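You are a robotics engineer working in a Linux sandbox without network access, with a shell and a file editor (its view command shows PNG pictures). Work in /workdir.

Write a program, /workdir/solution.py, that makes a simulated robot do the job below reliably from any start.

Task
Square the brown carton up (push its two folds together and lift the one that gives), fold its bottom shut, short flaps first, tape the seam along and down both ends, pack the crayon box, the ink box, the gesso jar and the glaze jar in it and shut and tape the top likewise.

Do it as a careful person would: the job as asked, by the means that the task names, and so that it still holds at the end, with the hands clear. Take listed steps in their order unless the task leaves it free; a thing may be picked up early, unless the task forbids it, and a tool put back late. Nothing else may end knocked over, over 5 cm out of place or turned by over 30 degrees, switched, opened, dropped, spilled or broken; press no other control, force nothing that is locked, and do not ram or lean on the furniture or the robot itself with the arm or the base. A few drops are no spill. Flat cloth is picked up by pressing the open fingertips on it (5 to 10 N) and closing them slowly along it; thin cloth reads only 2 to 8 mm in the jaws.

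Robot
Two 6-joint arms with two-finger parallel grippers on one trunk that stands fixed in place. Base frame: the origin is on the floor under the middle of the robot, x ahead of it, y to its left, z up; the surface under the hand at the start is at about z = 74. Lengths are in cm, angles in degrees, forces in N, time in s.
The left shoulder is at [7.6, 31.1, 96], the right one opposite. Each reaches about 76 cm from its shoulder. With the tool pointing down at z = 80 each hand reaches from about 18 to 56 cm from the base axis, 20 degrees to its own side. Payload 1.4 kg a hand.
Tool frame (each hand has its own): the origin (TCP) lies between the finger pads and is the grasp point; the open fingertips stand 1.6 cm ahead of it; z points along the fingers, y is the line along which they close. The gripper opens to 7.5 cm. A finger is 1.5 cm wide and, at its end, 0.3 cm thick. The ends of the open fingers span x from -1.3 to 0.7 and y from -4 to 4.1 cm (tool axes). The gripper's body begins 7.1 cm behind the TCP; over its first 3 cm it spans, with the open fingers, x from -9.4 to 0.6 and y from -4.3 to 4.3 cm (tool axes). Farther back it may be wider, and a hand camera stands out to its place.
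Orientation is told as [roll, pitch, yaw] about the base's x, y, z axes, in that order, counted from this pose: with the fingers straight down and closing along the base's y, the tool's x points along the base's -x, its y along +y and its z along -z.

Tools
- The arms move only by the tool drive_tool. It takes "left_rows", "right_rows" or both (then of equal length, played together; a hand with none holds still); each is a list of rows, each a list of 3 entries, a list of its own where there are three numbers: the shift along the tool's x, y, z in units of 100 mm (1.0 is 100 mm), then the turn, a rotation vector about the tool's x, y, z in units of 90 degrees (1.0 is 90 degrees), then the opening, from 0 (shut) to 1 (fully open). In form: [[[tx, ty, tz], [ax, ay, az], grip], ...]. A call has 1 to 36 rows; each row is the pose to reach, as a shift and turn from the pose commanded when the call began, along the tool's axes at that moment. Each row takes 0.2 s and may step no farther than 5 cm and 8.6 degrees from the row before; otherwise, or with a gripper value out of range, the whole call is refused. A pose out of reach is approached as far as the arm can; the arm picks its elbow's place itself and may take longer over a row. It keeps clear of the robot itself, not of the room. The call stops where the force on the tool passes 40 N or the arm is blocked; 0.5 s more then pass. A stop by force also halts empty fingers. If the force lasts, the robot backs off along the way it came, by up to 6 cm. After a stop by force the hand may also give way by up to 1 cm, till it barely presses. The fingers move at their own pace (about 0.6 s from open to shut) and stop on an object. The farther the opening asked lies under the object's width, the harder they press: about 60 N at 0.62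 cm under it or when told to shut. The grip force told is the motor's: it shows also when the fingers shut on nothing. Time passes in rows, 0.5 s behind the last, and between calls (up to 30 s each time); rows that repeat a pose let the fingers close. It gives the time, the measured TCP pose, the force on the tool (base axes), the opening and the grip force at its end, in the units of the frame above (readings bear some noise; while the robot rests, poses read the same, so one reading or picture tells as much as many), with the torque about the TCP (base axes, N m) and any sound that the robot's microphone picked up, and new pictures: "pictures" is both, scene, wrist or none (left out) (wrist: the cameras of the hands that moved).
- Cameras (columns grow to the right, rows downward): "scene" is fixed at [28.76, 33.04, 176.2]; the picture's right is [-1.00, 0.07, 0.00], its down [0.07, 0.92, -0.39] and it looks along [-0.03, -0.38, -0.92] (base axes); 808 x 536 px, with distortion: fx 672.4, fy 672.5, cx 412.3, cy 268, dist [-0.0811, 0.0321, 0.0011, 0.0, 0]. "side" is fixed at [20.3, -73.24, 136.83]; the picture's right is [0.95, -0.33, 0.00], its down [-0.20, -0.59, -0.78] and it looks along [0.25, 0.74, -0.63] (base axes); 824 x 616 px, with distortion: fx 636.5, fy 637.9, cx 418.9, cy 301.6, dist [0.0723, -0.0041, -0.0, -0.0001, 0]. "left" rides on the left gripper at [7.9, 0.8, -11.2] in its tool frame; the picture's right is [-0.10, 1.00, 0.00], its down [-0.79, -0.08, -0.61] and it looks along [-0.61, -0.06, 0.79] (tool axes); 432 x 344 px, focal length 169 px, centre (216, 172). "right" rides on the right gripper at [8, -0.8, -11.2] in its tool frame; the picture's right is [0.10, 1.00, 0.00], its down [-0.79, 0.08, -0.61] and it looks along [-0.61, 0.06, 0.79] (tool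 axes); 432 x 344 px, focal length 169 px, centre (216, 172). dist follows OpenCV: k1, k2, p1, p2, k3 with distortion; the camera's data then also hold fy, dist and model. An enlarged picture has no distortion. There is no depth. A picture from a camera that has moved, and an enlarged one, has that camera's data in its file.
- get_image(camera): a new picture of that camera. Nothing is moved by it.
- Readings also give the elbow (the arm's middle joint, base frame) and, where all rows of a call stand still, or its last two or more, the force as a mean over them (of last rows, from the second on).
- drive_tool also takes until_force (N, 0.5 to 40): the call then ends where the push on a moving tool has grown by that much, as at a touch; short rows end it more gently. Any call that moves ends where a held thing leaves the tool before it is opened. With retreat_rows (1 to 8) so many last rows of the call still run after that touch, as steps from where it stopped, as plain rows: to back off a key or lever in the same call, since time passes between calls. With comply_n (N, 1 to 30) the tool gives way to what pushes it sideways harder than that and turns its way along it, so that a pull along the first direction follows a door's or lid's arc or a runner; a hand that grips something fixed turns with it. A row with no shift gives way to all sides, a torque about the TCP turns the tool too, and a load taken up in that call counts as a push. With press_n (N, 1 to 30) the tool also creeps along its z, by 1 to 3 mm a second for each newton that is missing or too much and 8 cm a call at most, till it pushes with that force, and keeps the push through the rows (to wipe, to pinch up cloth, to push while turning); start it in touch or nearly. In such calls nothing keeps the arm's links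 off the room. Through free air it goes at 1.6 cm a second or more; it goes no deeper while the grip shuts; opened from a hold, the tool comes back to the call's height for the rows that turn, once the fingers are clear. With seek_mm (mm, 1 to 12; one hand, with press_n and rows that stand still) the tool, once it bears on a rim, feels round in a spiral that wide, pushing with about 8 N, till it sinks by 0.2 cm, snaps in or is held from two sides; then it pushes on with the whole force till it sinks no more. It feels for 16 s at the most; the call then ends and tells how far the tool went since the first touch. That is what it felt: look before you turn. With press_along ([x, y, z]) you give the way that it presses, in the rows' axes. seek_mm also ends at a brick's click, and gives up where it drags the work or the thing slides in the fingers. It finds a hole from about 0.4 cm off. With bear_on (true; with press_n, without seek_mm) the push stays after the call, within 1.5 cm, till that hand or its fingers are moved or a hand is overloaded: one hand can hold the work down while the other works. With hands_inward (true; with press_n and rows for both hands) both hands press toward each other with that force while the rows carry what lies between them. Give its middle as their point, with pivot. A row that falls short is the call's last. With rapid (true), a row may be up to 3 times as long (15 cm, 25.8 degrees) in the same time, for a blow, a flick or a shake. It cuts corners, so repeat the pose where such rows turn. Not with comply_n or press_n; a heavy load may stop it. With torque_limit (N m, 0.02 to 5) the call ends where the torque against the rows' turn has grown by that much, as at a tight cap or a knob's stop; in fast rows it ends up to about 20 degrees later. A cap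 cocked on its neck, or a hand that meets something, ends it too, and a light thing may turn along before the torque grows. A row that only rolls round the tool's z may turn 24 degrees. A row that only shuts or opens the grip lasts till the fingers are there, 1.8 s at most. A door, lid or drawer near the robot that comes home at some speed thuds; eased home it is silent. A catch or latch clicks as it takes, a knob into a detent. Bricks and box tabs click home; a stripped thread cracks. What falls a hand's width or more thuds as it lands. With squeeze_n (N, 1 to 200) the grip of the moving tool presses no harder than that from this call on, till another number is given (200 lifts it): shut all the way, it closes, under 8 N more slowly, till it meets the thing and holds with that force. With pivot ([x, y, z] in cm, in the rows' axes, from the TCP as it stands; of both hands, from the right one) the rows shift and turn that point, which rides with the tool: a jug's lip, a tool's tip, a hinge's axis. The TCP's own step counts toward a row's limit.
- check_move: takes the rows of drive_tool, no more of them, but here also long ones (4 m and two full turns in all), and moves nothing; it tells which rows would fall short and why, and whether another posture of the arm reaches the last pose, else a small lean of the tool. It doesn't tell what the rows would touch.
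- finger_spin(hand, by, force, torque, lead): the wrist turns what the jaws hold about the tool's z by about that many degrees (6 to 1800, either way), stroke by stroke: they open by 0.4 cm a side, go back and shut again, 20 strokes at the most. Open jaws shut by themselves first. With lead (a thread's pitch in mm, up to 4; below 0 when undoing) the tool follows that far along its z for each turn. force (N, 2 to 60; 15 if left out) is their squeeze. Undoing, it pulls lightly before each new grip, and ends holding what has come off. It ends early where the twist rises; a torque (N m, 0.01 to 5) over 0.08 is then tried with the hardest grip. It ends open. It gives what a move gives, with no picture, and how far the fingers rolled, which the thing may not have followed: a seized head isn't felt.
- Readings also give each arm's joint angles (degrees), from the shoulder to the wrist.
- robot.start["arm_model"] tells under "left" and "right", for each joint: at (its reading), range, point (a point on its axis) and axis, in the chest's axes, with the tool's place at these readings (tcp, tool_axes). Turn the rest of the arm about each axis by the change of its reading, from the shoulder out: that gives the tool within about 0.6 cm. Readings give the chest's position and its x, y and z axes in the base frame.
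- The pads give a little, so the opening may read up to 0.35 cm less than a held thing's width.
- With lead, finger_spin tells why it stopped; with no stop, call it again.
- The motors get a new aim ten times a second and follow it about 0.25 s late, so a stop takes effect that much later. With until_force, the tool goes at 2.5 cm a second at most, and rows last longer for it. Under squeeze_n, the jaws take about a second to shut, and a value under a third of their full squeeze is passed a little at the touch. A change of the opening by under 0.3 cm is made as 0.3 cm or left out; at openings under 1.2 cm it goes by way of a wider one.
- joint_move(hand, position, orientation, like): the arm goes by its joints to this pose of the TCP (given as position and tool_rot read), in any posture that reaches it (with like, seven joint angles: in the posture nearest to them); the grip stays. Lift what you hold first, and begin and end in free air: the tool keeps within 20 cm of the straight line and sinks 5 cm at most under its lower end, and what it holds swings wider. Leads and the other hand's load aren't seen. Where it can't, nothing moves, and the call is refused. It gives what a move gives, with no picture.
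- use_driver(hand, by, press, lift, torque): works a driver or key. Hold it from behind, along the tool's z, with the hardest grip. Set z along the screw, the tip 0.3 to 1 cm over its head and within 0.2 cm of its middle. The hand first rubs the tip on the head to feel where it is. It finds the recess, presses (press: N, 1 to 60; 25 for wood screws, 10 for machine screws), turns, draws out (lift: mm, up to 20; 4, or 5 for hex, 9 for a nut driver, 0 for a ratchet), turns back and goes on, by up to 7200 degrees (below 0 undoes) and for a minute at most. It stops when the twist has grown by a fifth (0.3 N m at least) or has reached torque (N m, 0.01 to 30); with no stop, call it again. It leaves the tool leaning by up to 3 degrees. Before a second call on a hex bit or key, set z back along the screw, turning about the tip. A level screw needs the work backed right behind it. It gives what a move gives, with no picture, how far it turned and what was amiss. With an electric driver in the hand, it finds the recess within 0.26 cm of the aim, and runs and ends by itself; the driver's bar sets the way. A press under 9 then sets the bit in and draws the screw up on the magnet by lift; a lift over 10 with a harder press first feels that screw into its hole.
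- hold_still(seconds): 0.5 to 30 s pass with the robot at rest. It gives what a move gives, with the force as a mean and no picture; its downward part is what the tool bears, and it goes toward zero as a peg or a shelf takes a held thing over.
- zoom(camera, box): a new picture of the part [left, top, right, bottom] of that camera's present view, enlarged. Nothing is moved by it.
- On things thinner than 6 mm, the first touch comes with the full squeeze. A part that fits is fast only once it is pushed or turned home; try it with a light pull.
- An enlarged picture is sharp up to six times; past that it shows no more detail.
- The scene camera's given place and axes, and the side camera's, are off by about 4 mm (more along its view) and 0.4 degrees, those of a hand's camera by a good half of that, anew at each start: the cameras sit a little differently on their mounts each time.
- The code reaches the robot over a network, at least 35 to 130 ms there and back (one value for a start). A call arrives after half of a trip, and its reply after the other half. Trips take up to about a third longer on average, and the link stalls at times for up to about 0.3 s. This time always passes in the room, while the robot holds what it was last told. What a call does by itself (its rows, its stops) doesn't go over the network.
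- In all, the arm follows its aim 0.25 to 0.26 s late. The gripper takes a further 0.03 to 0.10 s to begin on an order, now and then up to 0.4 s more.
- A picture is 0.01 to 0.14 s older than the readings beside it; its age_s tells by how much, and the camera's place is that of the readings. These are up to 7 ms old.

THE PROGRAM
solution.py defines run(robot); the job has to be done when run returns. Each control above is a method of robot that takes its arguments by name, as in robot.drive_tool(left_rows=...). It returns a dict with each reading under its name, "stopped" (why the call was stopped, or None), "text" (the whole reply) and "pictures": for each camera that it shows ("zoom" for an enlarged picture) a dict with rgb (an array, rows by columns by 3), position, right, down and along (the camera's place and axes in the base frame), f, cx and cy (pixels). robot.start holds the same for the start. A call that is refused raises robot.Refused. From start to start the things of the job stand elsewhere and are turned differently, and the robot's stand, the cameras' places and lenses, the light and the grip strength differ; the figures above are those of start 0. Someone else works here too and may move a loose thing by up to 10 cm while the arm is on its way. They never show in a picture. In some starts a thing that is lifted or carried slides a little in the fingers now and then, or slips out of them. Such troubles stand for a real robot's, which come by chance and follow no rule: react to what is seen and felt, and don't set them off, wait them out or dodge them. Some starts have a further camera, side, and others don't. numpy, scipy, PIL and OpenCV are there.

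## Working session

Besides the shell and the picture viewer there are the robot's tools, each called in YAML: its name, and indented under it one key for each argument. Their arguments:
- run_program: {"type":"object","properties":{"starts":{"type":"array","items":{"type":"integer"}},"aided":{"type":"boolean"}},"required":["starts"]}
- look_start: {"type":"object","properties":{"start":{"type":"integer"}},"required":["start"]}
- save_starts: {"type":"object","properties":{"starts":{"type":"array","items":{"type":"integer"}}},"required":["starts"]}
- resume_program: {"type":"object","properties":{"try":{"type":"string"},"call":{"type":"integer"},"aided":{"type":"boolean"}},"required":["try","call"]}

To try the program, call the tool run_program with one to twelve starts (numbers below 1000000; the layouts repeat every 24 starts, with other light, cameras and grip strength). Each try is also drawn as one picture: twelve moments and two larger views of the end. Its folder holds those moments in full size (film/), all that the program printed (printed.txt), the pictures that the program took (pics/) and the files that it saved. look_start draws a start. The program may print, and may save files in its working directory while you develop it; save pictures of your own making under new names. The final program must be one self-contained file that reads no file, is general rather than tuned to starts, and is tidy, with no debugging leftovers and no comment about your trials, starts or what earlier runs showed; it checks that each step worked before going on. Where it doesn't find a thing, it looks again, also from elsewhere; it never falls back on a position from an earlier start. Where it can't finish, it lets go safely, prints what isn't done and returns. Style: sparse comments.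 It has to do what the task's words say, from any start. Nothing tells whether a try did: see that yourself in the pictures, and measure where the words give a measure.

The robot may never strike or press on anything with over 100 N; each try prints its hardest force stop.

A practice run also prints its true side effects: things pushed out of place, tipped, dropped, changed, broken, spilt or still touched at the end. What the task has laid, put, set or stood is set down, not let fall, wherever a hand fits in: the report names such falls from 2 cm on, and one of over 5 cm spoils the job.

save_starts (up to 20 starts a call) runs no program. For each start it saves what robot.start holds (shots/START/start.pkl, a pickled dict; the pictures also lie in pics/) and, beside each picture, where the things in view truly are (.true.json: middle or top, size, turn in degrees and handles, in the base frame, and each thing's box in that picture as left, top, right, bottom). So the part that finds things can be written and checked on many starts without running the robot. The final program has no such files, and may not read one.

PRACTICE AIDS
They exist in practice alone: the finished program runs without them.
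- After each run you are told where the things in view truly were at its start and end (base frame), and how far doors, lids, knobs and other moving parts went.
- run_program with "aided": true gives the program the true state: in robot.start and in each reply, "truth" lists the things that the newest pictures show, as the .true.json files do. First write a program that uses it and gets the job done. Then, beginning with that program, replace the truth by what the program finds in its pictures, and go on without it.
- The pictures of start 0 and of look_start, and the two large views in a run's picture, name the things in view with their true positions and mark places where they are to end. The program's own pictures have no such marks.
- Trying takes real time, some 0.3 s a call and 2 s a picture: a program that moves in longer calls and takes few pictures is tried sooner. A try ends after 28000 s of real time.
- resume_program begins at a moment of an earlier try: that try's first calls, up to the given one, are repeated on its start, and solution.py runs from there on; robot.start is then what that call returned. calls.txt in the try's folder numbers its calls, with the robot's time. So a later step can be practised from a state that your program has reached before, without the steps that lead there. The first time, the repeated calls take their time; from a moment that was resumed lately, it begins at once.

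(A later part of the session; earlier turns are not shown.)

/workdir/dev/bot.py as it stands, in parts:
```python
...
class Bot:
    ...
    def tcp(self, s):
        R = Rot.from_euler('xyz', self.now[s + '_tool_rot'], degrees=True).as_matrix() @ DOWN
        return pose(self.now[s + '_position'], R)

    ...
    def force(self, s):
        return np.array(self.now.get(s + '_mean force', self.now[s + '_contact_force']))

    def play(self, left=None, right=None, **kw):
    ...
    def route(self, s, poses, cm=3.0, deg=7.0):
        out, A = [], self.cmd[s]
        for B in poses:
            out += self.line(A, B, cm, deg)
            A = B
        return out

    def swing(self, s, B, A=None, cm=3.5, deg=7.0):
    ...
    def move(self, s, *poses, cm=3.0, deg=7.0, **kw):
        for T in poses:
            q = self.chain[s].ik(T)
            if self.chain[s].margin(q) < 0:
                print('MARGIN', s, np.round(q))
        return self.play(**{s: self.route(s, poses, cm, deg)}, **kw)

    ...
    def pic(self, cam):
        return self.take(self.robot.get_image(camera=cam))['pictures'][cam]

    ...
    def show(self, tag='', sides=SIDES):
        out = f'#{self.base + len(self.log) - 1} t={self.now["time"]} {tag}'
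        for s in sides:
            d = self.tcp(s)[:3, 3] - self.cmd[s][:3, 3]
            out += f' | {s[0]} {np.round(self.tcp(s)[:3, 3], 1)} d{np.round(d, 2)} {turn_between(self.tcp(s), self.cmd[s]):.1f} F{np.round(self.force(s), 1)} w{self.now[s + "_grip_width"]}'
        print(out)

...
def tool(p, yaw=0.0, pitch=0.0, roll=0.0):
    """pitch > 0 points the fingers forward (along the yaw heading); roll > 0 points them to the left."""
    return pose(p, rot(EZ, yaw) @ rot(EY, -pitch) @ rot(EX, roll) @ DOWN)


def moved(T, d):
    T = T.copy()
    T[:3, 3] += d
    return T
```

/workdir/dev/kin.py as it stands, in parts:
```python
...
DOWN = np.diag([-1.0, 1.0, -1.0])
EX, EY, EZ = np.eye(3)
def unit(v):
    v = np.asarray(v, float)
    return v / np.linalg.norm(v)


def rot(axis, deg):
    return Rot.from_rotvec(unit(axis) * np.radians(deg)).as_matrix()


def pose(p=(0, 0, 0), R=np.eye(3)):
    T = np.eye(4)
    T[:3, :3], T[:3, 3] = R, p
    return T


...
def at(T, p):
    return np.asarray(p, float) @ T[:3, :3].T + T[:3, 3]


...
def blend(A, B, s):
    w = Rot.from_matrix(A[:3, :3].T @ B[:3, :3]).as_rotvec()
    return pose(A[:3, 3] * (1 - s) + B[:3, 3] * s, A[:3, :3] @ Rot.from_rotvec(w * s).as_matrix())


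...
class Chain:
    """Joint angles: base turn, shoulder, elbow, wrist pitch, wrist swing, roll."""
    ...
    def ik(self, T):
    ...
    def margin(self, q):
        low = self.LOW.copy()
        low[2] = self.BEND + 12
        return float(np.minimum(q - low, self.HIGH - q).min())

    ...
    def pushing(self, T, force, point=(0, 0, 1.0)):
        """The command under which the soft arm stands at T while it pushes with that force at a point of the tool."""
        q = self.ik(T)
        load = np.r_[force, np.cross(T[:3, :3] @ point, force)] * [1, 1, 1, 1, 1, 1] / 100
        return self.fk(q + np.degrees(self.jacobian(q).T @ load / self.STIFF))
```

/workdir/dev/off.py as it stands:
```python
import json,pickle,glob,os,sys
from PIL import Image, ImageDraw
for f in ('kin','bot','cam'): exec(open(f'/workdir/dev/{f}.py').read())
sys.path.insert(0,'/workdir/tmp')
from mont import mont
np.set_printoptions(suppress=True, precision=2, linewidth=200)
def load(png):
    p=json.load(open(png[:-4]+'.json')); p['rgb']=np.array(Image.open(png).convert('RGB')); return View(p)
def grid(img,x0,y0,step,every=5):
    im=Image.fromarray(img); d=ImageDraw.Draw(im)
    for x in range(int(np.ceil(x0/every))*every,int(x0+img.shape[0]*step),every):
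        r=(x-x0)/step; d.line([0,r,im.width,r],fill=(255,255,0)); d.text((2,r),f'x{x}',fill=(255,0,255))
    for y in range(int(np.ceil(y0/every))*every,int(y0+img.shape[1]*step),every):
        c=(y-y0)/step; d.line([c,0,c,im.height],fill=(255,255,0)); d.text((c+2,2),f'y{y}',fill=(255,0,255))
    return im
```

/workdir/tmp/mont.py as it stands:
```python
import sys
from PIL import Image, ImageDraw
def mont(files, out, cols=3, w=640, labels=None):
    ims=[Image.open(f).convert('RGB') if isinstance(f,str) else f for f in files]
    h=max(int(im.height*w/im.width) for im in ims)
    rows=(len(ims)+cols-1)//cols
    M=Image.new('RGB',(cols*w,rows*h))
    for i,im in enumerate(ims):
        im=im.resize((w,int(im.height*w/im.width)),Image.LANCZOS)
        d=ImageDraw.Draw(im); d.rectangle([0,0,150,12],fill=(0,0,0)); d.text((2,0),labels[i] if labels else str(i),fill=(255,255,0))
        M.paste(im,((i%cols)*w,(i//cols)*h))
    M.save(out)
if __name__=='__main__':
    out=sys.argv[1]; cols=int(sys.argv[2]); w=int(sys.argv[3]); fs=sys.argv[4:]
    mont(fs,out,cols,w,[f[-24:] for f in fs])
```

View /workdir/tmp/m.png

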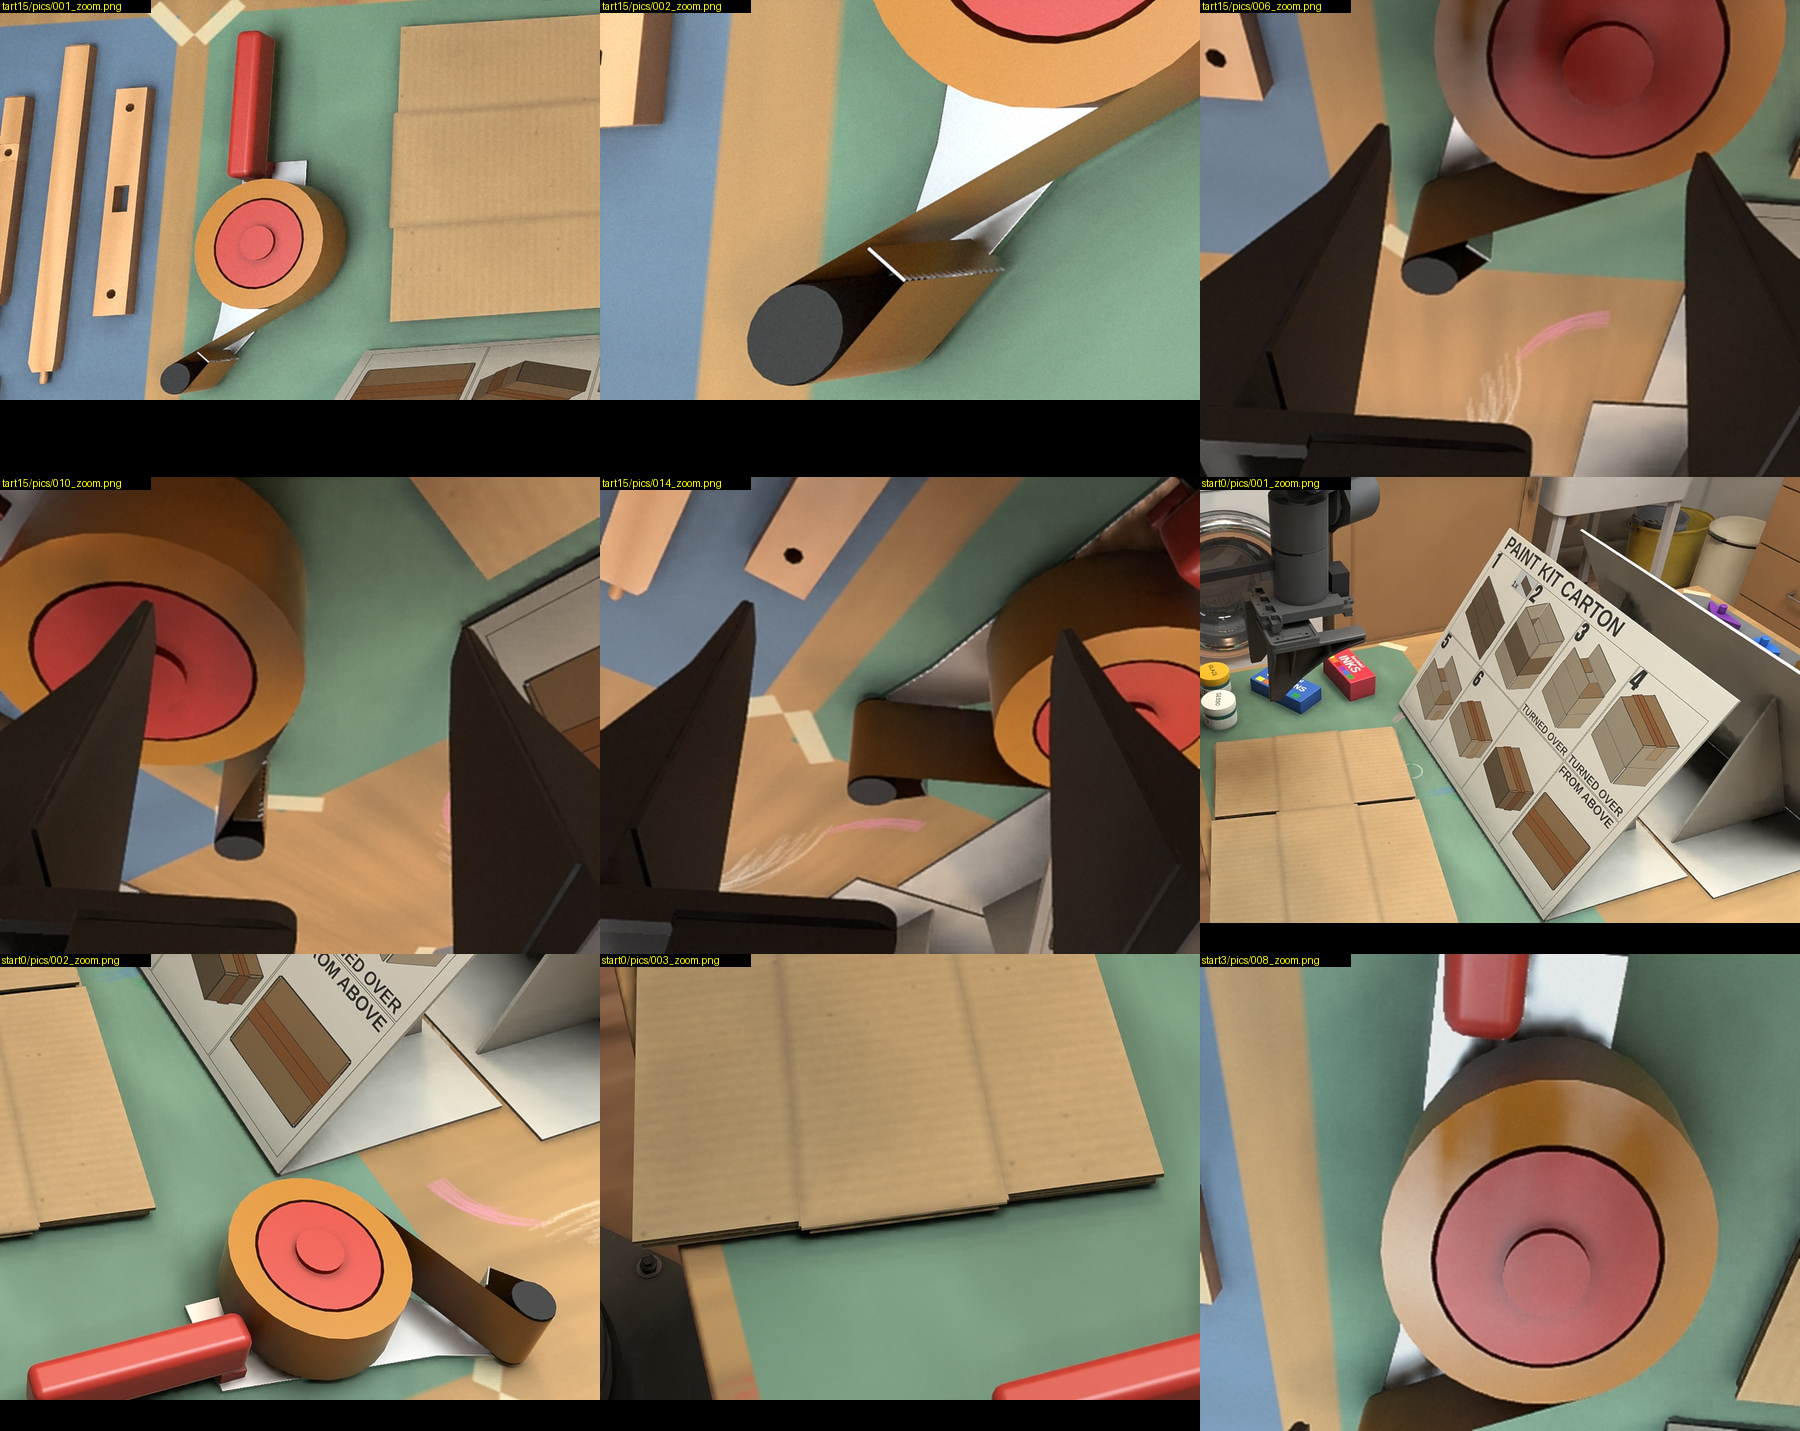

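```bash
cd /workdir; cat > dev/extra.py <<'EOF'
ROLLER = np.array([23.4, -3.35, 0.2])


def gun_pose(p, heading, lean):
    """The gun with its roller's middle at p, travelling along the heading; lean > 0 lets the roller trail."""
    d = rot(EZ, heading) @ EX
    c, s = np.cos(np.radians(lean)), np.sin(np.radians(lean))
    gx, gy = -c * EZ - s * d, -c * d + s * EZ
    R = np.column_stack([gx, gy, np.cross(gx, gy)])
    return pose(np.asarray(p, float) - R @ ROLLER, R)
EOF
cat > tmp/t1.py <<'EOF'
exec(open('dev/off.py').read()); exec(open('dev/extra.py').read())
c=Chain('right')
for beta in (0,20,40):
  H=tool([3.5,0,-0.5],pitch=beta)
  print('beta',beta)
  for hd in (180,150,120,90):
   for z in (76.5,85,93):
    s=''
    for (x,lean,dz) in ((54,0,-5),(54,0,0),(44,25,0),(32,55,0),(31,55,-5),(31,20,-5)):
        d=rot(EZ,hd)@EX
        p=np.array([43,-12,z+dz])+d*(43-x)
        T=gun_pose(p,hd,lean)@H
        q=c.ik(T); s+=f' {c.margin(q):5.0f}[{np.argmin(np.minimum(q-c.LOW-[0,0,24,0,0,0],c.HIGH-q))+1}]'
    print(hd,z,s)
EOF
python3 tmp/t1.py
```

```text
beta 0
180 76.5    -62[6]   -62[6]   -37[6]   -64[4]   -74[4]   -42[6]
180 85    -62[6]   -62[6]   -37[6]   -14[4]   -60[4]   -42[6]
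180 93    -62[6]   -62[6]   -37[6]    -7[6]    -7[6]   -42[6]
150 76.5    -62[6]   -62[6]   -37[6]   -50[4]   -58[4]   -44[4]
150 85    -62[6]   -62[6]   -37[6]    -9[4]   -38[4]   -42[6]
150 93    -62[6]   -62[6]   -37[6]    -7[6]    -7[6]   -42[6]
120 76.5    -62[6]   -62[6]   -37[6]   -11[4]   -17[4]   -42[6]
120 85    -62[6]   -62[6]   -37[6]    -7[6]    -7[6]   -42[6]
120 93    -62[6]   -62[6]   -37[6]    -7[6]    -7[6]   -42[6]
90 76.5    -62[6]   -62[6]   -37[6]    -7[6]    -7[6]   -42[6]
90 85    -62[6]   -62[6]   -37[6]    -7[6]    -7[6]   -42[6]
90 93    -62[6]   -62[6]   -37[6]    -7[6]    -7[6]   -42[6]
beta 20
180 76.5     18[5]    18[5]    19[5]   -57[4]   -78[4]    16[3]
180 85     13[3]   -14[3]    19[5]    -2[3]   -15[3]    17[6]
180 93    -23[3]   -41[3]    19[5]    16[3]     4[3]    17[6]
150 76.5    -26[6]   -26[6]   -23[6]   -18[4]   -35[4]   -36[6]
150 85    -26[6]   -26[6]   -23[6]   -11[6]   -12[6]   -36[6]
150 93    -26[6]   -26[6]   -23[6]   -11[6]   -12[6]   -36[6]
120 76.5    -49[6]   -49[6]   -40[6]   -25[6]   -25[6]   -54[6]
120 85    -49[6]   -49[6]   -40[6]   -25[6]   -25[6]   -54[6]
120 93    -49[6]   -49[6]   -40[6]   -25[6]   -25[6]   -54[6]
90 76.5    -59[6]   -59[6]   -61[6]   -59[6]   -61[6]   -47[6]
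90 85    -59[6]   -59[6]   -61[6]   -59[6]   -61[6]   -47[6]
90 93    -59[6]   -59[6]   -61[6]   -59[6]   -61[6]   -47[6]
beta 40
180 76.5     17[3]     3[3]    20[6]   -27[2]  -117[2]    15[6]
180 85    -18[3]   -33[3]    20[6]     3[2]   -16[2]    15[6]
180 93    -45[4]   -72[4]    20[6]    10[6]     4[2]    15[6]
150 76.5    -11[6]   -11[6]   -19[6]   -31[6]   -33[6]   -38[6]
150 85    -11[6]   -11[6]   -19[6]   -31[6]   -33[6]   -38[6]
150 93    -11[6]   -11[6]   -19[6]   -31[6]   -33[6]   -38[6]
120 76.5    -39[6]   -39[6]   -49[6]   -55[6]   -52[6]   -55[6]
120 85    -39[6]   -39[6]   -49[6]   -55[6]   -52[6]   -55[6]
120 93    -39[6]   -39[6]   -49[6]   -55[6]   -52[6]   -55[6]
90 76.5    -56[6]   -56[6]   -37[6]   -49[4]   -51[4]   -22[6]
90 85    -56[6]   -56[6]   -37[6]   -70[4]   -66[4]   -22[6]
90 93    -56[6]   -56[6]   -37[6]  -100[4]   -89[4]   -22[6]
```

```bash
cd /workdir; cat > tmp/lay.py <<'EOF'
import json,glob,numpy as np
for k in range(24):
    T={}
    for f in glob.glob(f'shots/{k}/pics/*.true.json'):
        for t in json.load(open(f))['things']: T[t['name']]=t
    L=np.array(T['leaflet']['centre'][:2])-[25.1,0]
    c=T['brown carton']; a=np.radians(c['yaw']); m=np.array(c['centre'][:2])+8*np.array([np.cos(a),np.sin(a)])
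    s=f"{k:2d} nom({L[0]:.0f},{L[1]:.1f}) cart{np.round(m-L,1)} {c['yaw']+90:4.0f} "
    for n in ('crayon box','ink box','gesso jar','glaze jar'):
        t=T.get(n); s+=f" {n[:3]}({t['centre'][0]-L[0]:5.1f},{t['centre'][1]-L[1]:4.1f}"+(f",{t['yaw']:4.0f})" if 'box' in n else ')') if t else ' --'
    g=T.get('red tape gun')
    if g: s+=f" gun{np.round(np.array(g['handles'][0][:2])-L,1)} {g['yaw']}"
    print(s)
EOF
python3 tmp/lay.py
```

```text
Traceback (most recent call last):
  File "/workdir/tmp/lay.py", line 6, in <module>
    L=np.array(T['leaflet']['centre'][:2])-[25.1,0]
               ~^^^^^^^^^^^
KeyError: 'leaflet'
```

```bash
cd /workdir; python3 - <<'EOF'
s=open('tmp/lay.py').read().replace("L=np.array(T['leaflet']['centre'][:2])-[25.1,0]","L=np.array(T['leaflet']['centre'][:2])-[25.1,0] if 'leaflet' in T else np.zeros(2)")
open('tmp/lay.py','w').write(s)
EOF
python3 tmp/lay.py
```

```text
 0 nom(0,0.0) cart[ 35.3 -16.9]  -11  cra( 38.8,12.9, -56) ink( 49.2,12.9, -81) ges( 27.9, 9.6) gla( 28.5,17.4)Traceback (most recent call last):
  File "/workdir/tmp/lay.py", line 7, in <module>
    c=T['brown carton']; a=np.radians(c['yaw']); m=np.array(c['centre'][:2])+8*np.array([np.cos(a),np.sin(a)])
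      ~^^^^^^^^^^^^^^^^
KeyError: 'brown carton'
```

```bash
cd /workdir; cat > tmp/lay.py <<'EOF'
import json,glob,numpy as np
for k in range(24):
    T={}
    for f in glob.glob(f'shots/{k}/pics/*.true.json'):
        for t in json.load(open(f))['things']: T[t['name']]=t
    s=f"{k:2d} "
    s+=str(T['leaflet']['centre'][:2]) if 'leaflet' in T else '   --   '
    w=T.get('brown carton left wall'); 
    if w: 
        a=w['axis']; p=np.array(w['pivot'][:2]); c=np.array(w['centre'][:2]); u=(c-p)/np.linalg.norm(c-p)
        s+=f" cart{np.round(p-3*u,0)} {np.degrees(np.arctan2(u[1],u[0]))-90:4.0f} "
    for n in ('crayon box','ink box','gesso jar','glaze jar'):
        t=T.get(n); s+=f" {n[:3]}({t['centre'][0]:3.0f},{t['centre'][1]:3.0f}"+(f",{t['yaw']:4.0f})" if 'box' in n else ')') if t else ' --'
    g=T.get('red tape gun')
    if g: s+=f" gun{np.round(np.array(g['handles'][0][:2]),0)} {g['yaw']}"
    print(s)
EOF
python3 tmp/lay.py; python3 tmp/mont.py tmp/m.png 4 480 shots/{1,2,4,5,6,7,8,9,10,11,12,13}/pics/000_scene.png
```

```text
 0    --    cart[ 35. -17.]  -10  cra( 39, 13, -56) ink( 49, 13, -81) ges( 28, 10) gla( 28, 17)
 1    --    cart[ 44. -16.]    8  cra( 47, 11, -83) ink( 58, 10,-174) ges( 37,  8) gla( 38, 18)
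 2    --    cart[ 46. -19.]   10  cra( 56, 13, -86) ink( 66, 11,-129) ges( 47,  8) gla( 41, 17)
 3 [74.1, -11.5] cart[ 49. -12.]    0  cra( 48, 18, -87) ink( 64, 19, -74) ges( 34, 16) gla( 38, 24) gun[ 42. -43.] 0.0
 4    --    cart[ 52. -12.]    3  cra( 54, 19, -78) ink( 70, 18, -54) ges( 43, 15) gla( 42, 24)
 5 [68.4, -16.4] cart[ 44. -21.]   -4  cra( 39, 12, -84) ink( 53,  8, -96) ges( 31, 13) gla( 50, 18) gun[ 36. -51.] -1.0
 6    --    cart[ 45. -15.]   -4  cra( 54, 16,-109) ink( 64, 21,  71) ges( 40, 11) gla( 40, 23)
 7    --    cart[ 44. -22.]    0  cra( 44,  8, -87) ink( 59,  7,  42) ges( 34,  4) gla( 31, 12)
 8    --    cart[ 54. -26.]    0  cra( 54,  2, -87) ink( 66,  1, -54) ges( 46, -1) gla( 45, 10)
 9    --    cart[ 51. -16.]   -2  cra( 49, 14, -65) ink( 63, 20, 153) ges( 36, 10) gla( 37, 21) gun[ 42. -44.] 2.0
10    --    cart[ 49. -12.]    0  cra( 48, 22,-105) ink( 63, 22, 147) ges( 61, 11) gla( 40, 24)
11    --    cart[ 45. -23.]   20  cra( 49,  6, -94) ink( 60, 11, -24) ges( 39,  6) gla( 39, 14)
12 [69.1, -21.5] cart[ 42. -22.]    7  cra( 43,  8, -59) ink( 61,  9, -15) ges( 31,  2) gla( 33, 12)
13    --    cart[ 44. -16.]    0  cra( 46, 10,-130) ink( 58, 14,  30) ges( 28, 10) gla( 33, 18)
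14    --    cart[ 47. -10.]    1  cra( 54, 19,  -1) ink( 67, 16, -75) ges( 42, 15) gla( 42, 22)
15 [69.1, -11.5] cart[ 44. -12.]    0  cra( 44, 18, -87) ink( 56, 25, -10) ges( 31, 11) gla( 34, 22)
16    --    cart[ 46. -10.]  -16  cra( 56, 18, -96) ink( 65, 21, -77) ges( 47, 20) gla( 37, 21)
17    --    cart[ 49. -16.]    0  cra( 48, 12, -87) ink( 39,  7, -11) ges( 35, 18) gla( 65, 15)
18    --    cart[ 50. -13.]   17  cra( 53, 20, -89) ink( 63, 20, 157) ges( 42, 12) gla( 44, 22)
19    --    cart[ 45. -26.]   21  cra( 41,  8,-151) ink( 60, -1,-171) ges( 41, -0) gla( 54,  6)
20    --    cart[ 39. -11.]    3  cra( 45, 20, -86) ink( 62, 16, -19) ges( 36, 14) gla( 37, 22)
21    --    cart[ 51. -25.]    9  cra( 56, 10, -92) ink( 67, 10,  35) ges( 46,  1) gla( 44, 11)
22    --    cart[ 49. -12.]    6  cra( 65, 19,  84) ink( 55, 16,  59) ges( 43, 13) gla( 45, 24)
23    --    cart[ 50. -22.]   -2  cra( 51,  8,  63) ink( 66,  7,  16) ges( 37,  6) gla( 38, 13)
```

View /workdir/tmp/m.png

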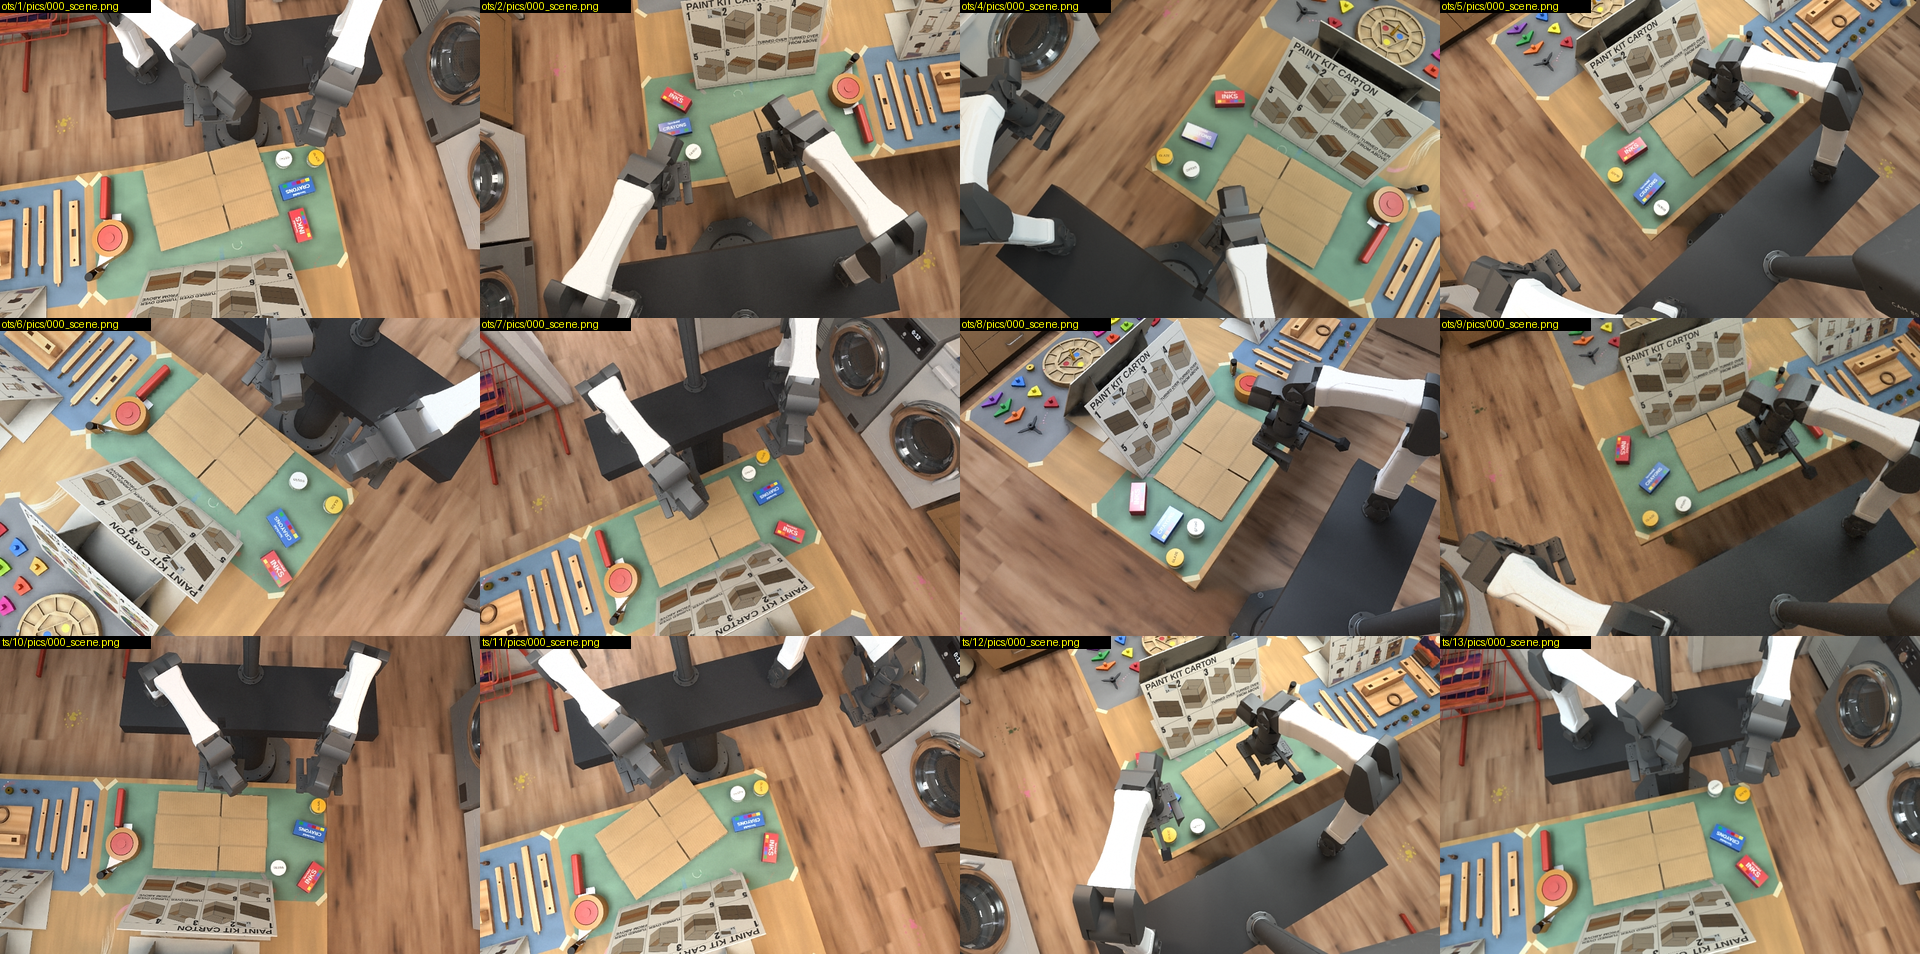

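```bash
cd /workdir; cat runs/010_start15/printed.txt | cut -c1-230; sed -n '/^def main/,/^def run/p' runs/010_start15/solution.py;  sed -n '/^def main/,/^def run/p' runs/009_start15/solution.py; cat runs/009_start15/printed.txt | cut -c1-230; head -12 runs/011_start15/printed.txt | cut -c1-200
```

```text
20 17.7 [45.3, -3.1, 74.2] 0 -88.0 [ 0.9  10.12  3.52] [  0.59 -10.07   0.73] tau 28.7
30 26.7 [45.4, -3.1, 74.2] 0 -88.0 [0.03 7.09 0.8 ] [ 0.9  -7.29  1.05] tau 31.4
45 41.1 [45.4, -3.2, 74.2] 0 -87.0 [0.45 5.51 1.7 ] [-1.23 -6.26  2.42] tau 43.5
60 55.4 [45.4, -3.2, 74.2] 0 -87.0 [-0.17  4.49  2.42] [-1.52 -6.38  4.54] tau 66.0
75 71.2 [45.4, -3.2, 74.3] 0 -87.0 [1.51 3.79 4.14] [-1.64 -4.91  6.83] tau 82.5
90 89.0 [45.5, -3.2, 74.3] 1 -87.0 [0.88 3.51 1.25] [-1.48 -2.33  5.64] tau 66.7
105 105.5 [45.7, -3.8, 74.4] 1 -86.0 [1.04 4.97 1.16] [-2.44 -4.54  3.3 ] tau 80.7
STOPPED 27  ['right hand out of reach, approached as far as the arm can: row 6 (row 6: joint 4 at its end (1 is at the shoulder); short by 0.7 cm and 1.0 degrees)']
120 123.5 [46.1, -4.8, 74.9] 3 -86.0 [ 1.4  3.4 -0.4] [-3.2 -4.7  0.8] tau 61.1
STOPPED 29  ['right hand out of reach, approached as far as the arm can: row 1 (row 1: joint 4 at its end (1 is at the shoulder); short by 0.9 cm and 1.0 degrees)']
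110 127.9 [46.1, -5.5, 74.9] 4 -85.0 [ 1.1  3.5 -0.3] [ 2.4 -0.7  2.2] tau 31.6
100 119.1 [45.6, -6.8, 74.9] 4 -85.0 [ 0.92  2.1  -1.66] [1.2  0.04 3.08] tau 29.6
90 110.6 [45.5, -7.0, 74.6] 2 -85.0 [-0.09  1.87 -1.36] [ 1.95 -0.1   2.5 ] tau 23.0
80 101.5 [45.5, -7.0, 74.2] 0 -85.0 [-0.08  0.43 -0.36] [1.28 0.4  1.26] tau 4.8
60 86.3 [45.5, -6.9, 74.2] 0 -85.0 [-0.93  0.39  0.35] [1.19 0.42 0.07] tau -4.4
40 72.8 [45.5, -6.9, 74.2] 0 -85.0 [-0.45  0.37  0.31] [ 0.58 -0.95  2.88] tau 19.0
   walls   73    73   107   bot LRFB    0    -0     0     0   top    1    -0    -0    -0? ([45.5, -6.9, 74.2], -85.0, 0, True)
   walls   72    72   108   bot LRFB    0    -0     0     0   top    1    -0    -0    -0? ([45.5, -6.9, 74.2], -85.0, 0, True)
def main(b):
    b.pic('scene')
    def T(p,pitch,roll,along=1.0):
        U=tool([0,0,0],pitch=pitch); U[:3,:3]=rot(EX,roll)@U[:3,:3]
        return moved(U,np.array(p)-along*U[:3,2])
    yA=7.7
    def poses(deg,tau,back=0):
        a=np.radians(deg)
        C=np.array([44.5,yA-22-16*np.cos(a),74.35+16*np.sin(a)]); A=np.array([44.5,yA,74.35])
        d=unit(A-C); F=min(20,tau/(22*16*np.sin(a)/np.linalg.norm(A-C)))
        rr=np.interp(deg,[13,50,90,130],[6,0,-15,-30]); rl=np.interp(deg,[13,60,90,130],[14,14,25,50])
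        L=T(A+[0,0.3,0.2+rl*0.008],15,-rl,1.0); R=T(C-d*(0.5+back),10,rr,np.interp(deg,[13,40],[0.6,0]))
        return b.chain['left'].pushing(L,-F*d),b.chain['right'].pushing(R,F*d),d
    a0=13
    for a1 in (20,30,45,60,75,90,105,120):
        P=[poses(a,38) for a in np.linspace(a0,a1,8)[1:]]; P+=P[-1:]*2
        b.play(left=[p[0] for p in P],right=[p[1] for p in P],pictures='scene' if a1 in (60,90,120) else 'none')
        t=b.truth; a=np.radians(t['left wall']['now']); F=-(b.force('right')@P[-1][2])
        print(a1,t['left wall']['now'],t['brown carton']['centre'],t['brown carton']['tilt'],t['brown carton']['yaw'],b.force('left'),b.force('right'),'tau %.1f'%(F*22*16*np.sin(a)/np.hypot(22+16*np.cos(a),16*np.sin(a))))
        a0=a1
    b.pic('side')
    for a1 in (110,100,90,80,60,40):
        P=[poses(a,10) for a in np.linspace(a0,a1,8)[1:]]; P+=P[-1:]*2
        b.play(left=[p[0] for p in P],right=[p[1] for p in P])
        t=b.truth; a=np.radians(t['left wall']['now']); F=-(b.force('right')@P[-1][2])
        print(a1,t['left wall']['now'],t['brown carton']['centre'],t['brown carton']['tilt'],t['brown carton']['yaw'],b.force('left'),b.force('right'),'tau %.1f'%(F*22*16*np.sin(a)/np.hypot(22+16*np.cos(a),16*np.sin(a))))
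        a0=a1
    b.wait(5); b.folds(); b.wait(20); b.folds()
    b.pic('side'); b.pic('scene')


def run(robot):
def main(b):
    b.pic('scene')
    def step(tag,F,lift,rl,rr,n=5):
        a=np.arcsin(lift/38.); short=38*(1-np.cos(a))
        d=np.array([0,np.cos(a),-np.sin(a)])
        zl=max(-lift,0); zr=max(lift,0)
        def T(p,pitch,roll):
            U=tool(p,pitch=pitch); U[:3,:3]=rot(EX,roll)@U[:3,:3]
            return moved(U,-1.0*U[:3,2]+[0,0,-1.0])
        L=T([43.5,7.8-short*(lift<0),75.95+zl],15,-np.degrees(a)-rl); R=T([43.5,-30.6+short*(lift>0),75.8+zr],10,-np.degrees(a)+rr)
        l=b.chain['left'].pushing(L,-F*d); r=b.chain['right'].pushing(R,F*d)
        S=list(np.linspace(0,1,n+1)[1:])+[1,1]
        b.play(left=[blend(b.cmd['left'],l,s) for s in S], right=[blend(b.cmd['right'],r,s) for s in S])
        T=b.truth; print(tag,F,lift,rl,rr,'|',T['left wall']['now'],T['back wall']['centre'],T['brown carton']['centre'],T['brown carton']['tilt'],T['brown carton']['yaw'],b.force('left'),b.force('right'))
        if T['left wall']['now']>8:
            b.pic('side'); b.pic('scene'); b.folds(); return True
    for args in [(8,0,0,0),(16,0,0,0),(24,0,0,0),(24,1,0,0),(24,3,0,0),(24,3,5,5),(24,3,10,10),(24,3,15,15),(24,3,15,5),(24,3,15,-5),(24,3,5,-5),(24,3,-5,-5),(24,3,-5,5),(24,3,-5,15),(24,0,5,5),(24,-1,5,5),(24,-3,5,5),(24,-3,12,12),(24,-6,12,12),(24,-6,0,0)]:
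        if step('',*args): break
    b.pic('side'); b.pic('scene')

def run(robot):
 8 0 0 0 | 2.0 [44.9, -19.1, 75.1] [44.3, -3.1, 74.2] 0 -88.0 [1.73 6.8  1.43] [-1.32 -7.2   0.  ]
 16 0 0 0 | 2.0 [44.9, -19.1, 75.1] [44.3, -3.1, 74.2] 0 -88.0 [-0.32 14.59  2.18] [ -0.2  -14.56   0.13]
 24 0 0 0 | 2.0 [44.9, -19.1, 75.1] [44.4, -3.1, 74.2] 0 -88.0 [ 0.34 21.84  0.13] [  0.28 -21.32   0.22]
 24 1 0 0 | 2.0 [44.8, -19.0, 75.7] [44.4, -3.0, 74.4] 1 -88.0 [ 0.16 20.96  0.47] [ -0.25 -21.17  -0.47]
 24 3 0 0 | 2.1 [44.9, -18.9, 77.1] [44.4, -3.0, 75.0] 4 -88.0 [ 2.21 19.37 -1.18] [ -0.73 -20.94   0.72]
 24 3 5 5 | 2.1 [44.8, -18.9, 77.2] [44.4, -3.0, 75.0] 4 -88.0 [ 1.83 19.77  1.8 ] [ -0.38 -19.88   1.15]
 24 3 10 10 | 12.9 [44.7, -18.8, 78.1] [44.4, -3.2, 74.2] 0 -89.0 [ 0.9  19.05 -2.05] [ -1.88 -18.56   1.91]
   walls   13    13   167   bot LRFB    0    -0     0     0   top    0    --     0    --  ([44.4, -3.2, 74.2], -89.0, 0, True)
#38 t=89.8 out | r [ 43.7 -28.1  84.5] d[-0.13  1.51 -1.74] 3.4 F[ 1.   0.  -0.1] w0.0
   walls   66    66   114   bot LRFB    0    -0     0     0   top    1    -0    -0?   -0? ([45.5, -6.9, 74.2], -85.0, 0, True)
#39 t=91.8 out | r [ 42.9 -31.1  85.9] d[-0.17  1.52 -1.9 ] 3.5 F[ 1.1 -1.1 -0.3] w0.0
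   walls   66    66   114?  bot LRFB    0    -0     0     0   top    1    -0    -0    -0? ([45.5, -6.9, 74.2], -85.0, 0, True)
#40 t=93.7 out | r [ 42.2 -34.2  87.1] d[-0.25  1.45 -2.18] 3.4 F[ 0.2 -0.2  0.2] w0.0
   walls   66    66   114?  bot LRFB    0    -0     0     0   top    1    -0    -0    -0? ([45.5, -6.9, 74.2], -85.0, 0, True)
   walls   66    66   114   bot LRFB    0    -0     0     0   top    1    -0?   -0    -0? ([45.5, -6.9, 74.2], -85.0, 0, True)
   walls   66    66   114   bot LRFB    0    -0     0?    0   top    1    -0    -0?   -0? ([45.5, -6.9, 74.2], -85.0, 0, True)
   walls   66    66   114   bot LRFB    0    -0     0?    0   top    1    -0    -0?   -0? ([45.5, -6.9, 74.2], -85.0, 0, True)
```

```bash
cd /workdir; cat >> dev/extra.py <<'EOF'


TABLE = 74.0


def level(p, yaw=0.0):
    return pose(p, rot(EZ, yaw))


def tip_pose(p, pitch=0.0, roll=0.0, yaw=0.0, along=1.6):
    """The tool with the point `along` its fingers at p; rolled about the frame's x after pitching."""
    R = rot(EZ, yaw) @ rot(EX, roll) @ rot(EY, -pitch) @ DOWN
    return pose(np.asarray(p, float) - along * R[:, 2], R)


def t_flat(b):
    c = b.truth['brown carton']
    yaw = c['yaw'] + 90
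    return level(np.r_[c['centre'][:2], TABLE] + rot(EZ, yaw) @ [0, 11, 0], yaw)
EOF
cat > dev/e4.py <<'EOF'
def main(b):
    b.pic('scene')
    W0=t_flat(b); W1=level([42,-11.5+9,TABLE])
    pl,pr=20,25
    def low(T,h):
        z=min(at(T,[[0.6,0.3,1.6],[0.6,-0.3,1.6],[-0.6,0.3,1.6],[-0.6,-0.3,1.6]])[:,2]); return moved(T,[0,0,TABLE+h-z])
    L0=lambda out,h,W=W0,roll=-18: low(W@tip_pose([0,0.3+out,0],pl,roll),h)
    R0=lambda out,h: low(W0@tip_pose([0,-38.3-out,0],pr,0),h)
    b.grip=dict(left=0,right=0)
    b.play(left=b.swing('left',L0(1,10)),right=b.swing('right',R0(1,10)))
    b.play(left=b.route('left',[L0(1,1)]),right=b.route('right',[R0(1,1)]))
    dz={}
    for s,f in (('left',L0),('right',R0)):
        b.play(**{s:b.route(s,[f(1,-1.5)],cm=0.25)},until_force=3); b.show('touch',[s])
        dz[s]=b.tcp(s)[2,3]-f(1,0)[2,3]
        b.move(s,f(1,dz[s]+0.15))
    print(dz)
    def poses(deg,W,gain=1.0,cap=14):
        a=np.radians(deg)
        C=np.array([0,-22-16*np.cos(a),0.35+16*np.sin(a)]); A=np.array([0,0,0.35])
        d=unit(A-C); tau=min(12+deg,70); F=gain*min(cap,tau/(22*16*np.sin(a)/np.linalg.norm(A-C)))
        rr=np.interp(deg,[13,50,90,130],[2,0,-15,-30]); rl=np.interp(deg,[13,70,105],[18,18,42])
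        L=L0(0,dz['left']+0.1,W,-rl)
        R=moved(W@tip_pose(C-d*0.6,pr,rr,along=np.interp(deg,[2,30],[1.0,0.3])),[0,0,dz['right']])
        d=W[:3,:3]@d; e=W[:3,1]
        fl=-e*F*(d@e)
        if deg>100:
            s=np.interp(deg,[100,125],[0,1]); d=unit(d*(1-s)+s*np.array([0,0.3,-1])); t=W[:3,:3]@[0,np.sin(a),np.cos(a)]
            F=gain*tau/16/(d@t)
        return b.chain['left'].pushing(L,fl),b.chain['right'].pushing(R,F*d)
    def rep(tag):
        t=b.truth; print(tag,'|',t['left wall']['now'],t['brown carton']['centre'],t['brown carton']['tilt'],t['brown carton']['yaw'],b.force('left'),b.force('right'))
    def run(P,tag,**kw):
        P=P+P[-1:]*2; b.play(left=[p[0] for p in P],right=[p[1] for p in P],**kw); rep(tag)
    def to(P,n):
        return [(blend(b.cmd['left'],P[0],s),blend(b.cmd['right'],P[1],s)) for s in np.linspace(0,1,n+1)[1:]]
    run(to(poses(2,W0,cap=4),5),'4N'); run(to(poses(2,W0,cap=10),5),'10N'); run(to(poses(2,W0,cap=16),5),'16N')
    run([poses(a,W0,cap=16) for a in np.linspace(2,12,8)],12)
    if b.truth['left wall']['now']<5: b.pic('side'); return
    run([poses(a,W0) for a in np.linspace(12,45,14)],45)
    run([poses(45,blend(W0,W1,s)) for s in np.linspace(0,1,12)],'shift')
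    run([poses(a,W1) for a in np.linspace(45,75,12)],75)
    run([poses(a,W1) for a in np.linspace(75,105,12)],105,pictures='scene')
    b.move('left',moved(b.cmd['left'],[-2,5,3]),moved(b.cmd['left'],[-10,18,14])); rep('away')
    a0=105
    for a1 in (120,135,150,135,120,105,90,75):
        P=[poses(a,W1,gain=1 if a1>a0 else 0.5)[1] for a in np.linspace(a0,a1,8)]; b.play(right=P+P[-1:]*2,pictures='scene' if a1==150 else 'none'); rep(a1); a0=a1
    b.move('right',moved(b.cmd['right'],[-2,-5,6])); rep('free'); b.pic('scene'); b.pic('side')
EOF
python3 dev/mk.py dev/e4.py
```

```text
(no output)
```

run_program:
  starts: [15]
  aided: true

```text
start 15: the program ran to its end; ended at 19 s after 12 calls; force stops 0; side effects: kit carton left is still touched; kit carton back is still touched; picture: runs/014_start15/film.png
truly, at the start (base frame, cm): brown carton middle [44.0, -3.5, 74.2], turned -90.0 degrees; crayon box middle [43.5, 17.5, 75.2], turned -87.0 degrees; brown carton inside top [39.5, -3.5, 82.3], turned -90.0 degrees; ink box middle [55.8, 24.6, 75.8], turned -10.0 degrees; gesso jar middle [31.4, 11.0, 76.0], turned -83.0 degrees; glaze jar middle [34.5, 22.0, 76.0], turned -90.0 degrees; brown carton left bottom flap middle [35.3, -0.5, 74.8], turned to 0.0 degrees (shut 90.0, open 0.0); brown carton front bottom flap middle [34.9, -3.5, 74.2], turned to 0.0 degrees (shut 90.0, open 0.0); brown carton back bottom flap middle [34.9, -19.5, 75.1], turned to 0.0 degrees (shut 90.0, open 0.0); brown carton left wall middle [44.0, -0.5, 74.8], turned to 2.0 degrees (shut 90.0, open 0.0); brown carton back wall middle [44.0, -19.5, 75.1], turned to 178.0 degrees (shut 90.0, open 0.0); brown carton left top flap middle [52.7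, -0.5, 74.8], turned to 0.0 degrees (shut 90.0, open 0.0); brown carton front top flap middle [53.1, -3.5, 74.2], turned to 0.0 degrees (shut 90.0, open 0.0); brown carton back top flap middle [53.1, -19.5, 75.1], turned to 0.0 degrees (shut 90.0, open 0.0); leaflet middle [69.1, -11.5, 87.3], turned -90.0 degrees
truly, at the end (base frame, cm): brown carton middle [44.2, -3.3, 74.8], turned -91.0 degrees; crayon box middle [43.5, 17.5, 75.2], turned -87.0 degrees; brown carton inside top [39.8, -2.7, 83.0], turned -91.0 degrees; ink box middle [55.8, 24.6, 75.8], turned -10.0 degrees; gesso jar middle [31.4, 11.0, 76.0], turned -83.0 degrees; glaze jar middle [34.5, 22.0, 76.0], turned -90.0 degrees; brown carton right wall middle [44.0, -22.2, 76.2], turned to 2.0 degrees (shut 90.0, open 0.0); brown carton left wall middle [44.3, -0.2, 75.3], turned to 2.0 degrees (shut 90.0, open 0.0); brown carton back wall middle [44.1, -19.2, 76.7], turned to 178.0 degrees (shut 90.0, open 0.0); red tape gun middle [46.3, -41.0, 76.9], turned 0.0 degrees; brown carton right bottom flap middle [35.3, -22.1, 76.3], turned to -0.0 degrees (shut 90.0, open 0.0); brown carton left bottom flap middle [35.5, -0.1, 75.4], turned to 0.0 degrees (shut 90.0, open 0.0); brown carton left top flap middle [53.0, -0.3, 75.3], turned to 0.0 degrees (shut 90.0, open 0.0); brown carton back bottom flap middle [34.9, -19.1, 76.8], turned to 0.0 degrees (shut 90.0, open 0.0); brown carton front bottom flap middle [35.1, -3.2, 74.9], turned to 0.0 degrees (shut 90.0, open 0.0); brown carton front top flap middle [53.4, -3.4, 74.8], turned to 0.2 degrees (shut 90.0, open 0.0)
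truly, parts that move: brown carton left bottom flap turns from 90 (shut) to 0 (open) degrees: 0 at the start, 0 to 0 on the way, 0 at the end; brown carton front bottom flap turns from 90 (shut) to 0 (open) degrees: 0 at the start, 0 to 0 on the way, 0 at the end; brown carton back bottom flap turns from 90 (shut) to 0 (open) degrees: 0 at the start, 0 to 0 on the way, 0 at the end; brown carton left wall turns from 90 (shut) to 0 (open) degrees: 2 at the start, 2 to 2 on the way, 2 at the end; brown carton back wall turns from 90 (shut) to 0 (open) degrees: 178 at the start, 178 to 178 on the way, 178 at the end; brown carton left top flap turns from 90 (shut) to 0 (open) degrees: 0 at the start, 0 to 0 on the way, 0 at the end; brown carton front top flap turns from 90 (shut) to 0 (open) degrees: 0 at the start, 0 to 0.2 on the way, 0.2 at the end; brown carton back top flap turns from 90 (shut) to 0 (open) degrees: 0 at the start, 0 to 0 on the way, 0 at the end
STOPPED 4 stopped in row 6 (left hand): the force on the tool changed by as much as w []
#4 t=7.1 touch | l [43.4  9.3 75.9] d[0. 0. 0.] 0.0 F[0.2 0.3 0.7] w0.0
STOPPED 6 stopped in row 7 (right hand): the force on the tool changed by as much as  []
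#6 t=9.8 touch | r [ 43.4 -31.8  75.6] d[0. 0. 0.] 0.0 F[ 0.3 -0.4  1.5] w0.0
{'left': np.float64(0.16220534557841404), 'right': np.float64(-0.07366341630306295)}
4N | 2.0 [44.1, -3.4, 74.2] 0 -90.0 [-0.15  3.28  1.93] [-0.01 -2.44  1.53]
10N | 2.0 [44.1, -3.4, 74.2] 0 -90.0 [-0.59  7.94 -0.44] [-0.02 -7.65 -0.37]
16N | 2.0 [44.3, -3.4, 74.3] 0 -91.0 [-0.63 12.45  0.04] [ -0.87 -12.54  -0.13]
12 | 2.0 [44.2, -3.3, 74.8] 3 -91.0 [-0.18 10.19 -1.19] [ -0.2  -10.12  -0.61]
```

```bash
cd /workdir; cat > dev/e5.py <<'EOF'
def main(b):
    b.pic('scene')
    pl,pr=20,25
    dz=dict(left=0.16,right=-0.07)
    def low(T,h):
        z=min(at(T,[[0.6,0.3,1.6],[0.6,-0.3,1.6],[-0.6,0.3,1.6],[-0.6,-0.3,1.6]])[:,2]); return moved(T,[0,0,TABLE+h-z])
    def go(L,R,n=4,hold=1):
        S=list(np.linspace(0,1,n+1)[1:])+[1]*hold
        return b.play(left=[blend(b.cmd['left'],L,s) for s in S],right=[blend(b.cmd['right'],R,s) for s in S])
    for rl,rr,lift,hr in [(18,0,3,0.1),(18,10,3,0.1),(18,18,3,0.1),(18,10,3,0.6),(10,10,3,0.1),(5,18,3,0.1),(25,10,3,0.1),(18,0,7,0.1),(18,10,7,0.1),(18,-10,3,0.1)]:
        W=t_flat(b)
        def P(F,lift,out=0):
            a=np.arcsin(lift/38); d=W[:3,:3]@[0,np.cos(a),-np.sin(a)]
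            L=low(W@tip_pose([0,0.3+out,0],pl,-rl),dz['left']+0.1)
            R=low(W@tip_pose([0,-0.3-38*np.cos(a)-out,0],pr,rr-np.degrees(a)),dz['right']+hr+lift)
            return b.chain['left'].pushing(L,-F*d),b.chain['right'].pushing(R,F*d)
        go(*P(0,0,0.8)); go(*P(3,0)); go(*P(8,0)); go(*P(8,lift),8)
        s=f'rl{rl} rr{rr} lift{lift} hr{hr}:'
        for F in (12,15,18,21,24,27):
            r=go(*P(F,lift),2)
            s+=f" {b.force('left')[1]:.0f}N:{b.truth['left wall']['now']:.1f}/{b.truth['brown carton']['tilt']}"
            if b.truth['left wall']['now']>6 or r['stopped']: break
        go(*P(8,lift)); go(*P(6,0),8); go(*P(0,0,0.8))
        print(s,'->',b.truth['left wall']['now'],b.truth['brown carton']['centre'])
EOF
python3 dev/mk.py dev/e5.py runs/014_start15 7
```

```text
(no output)
```

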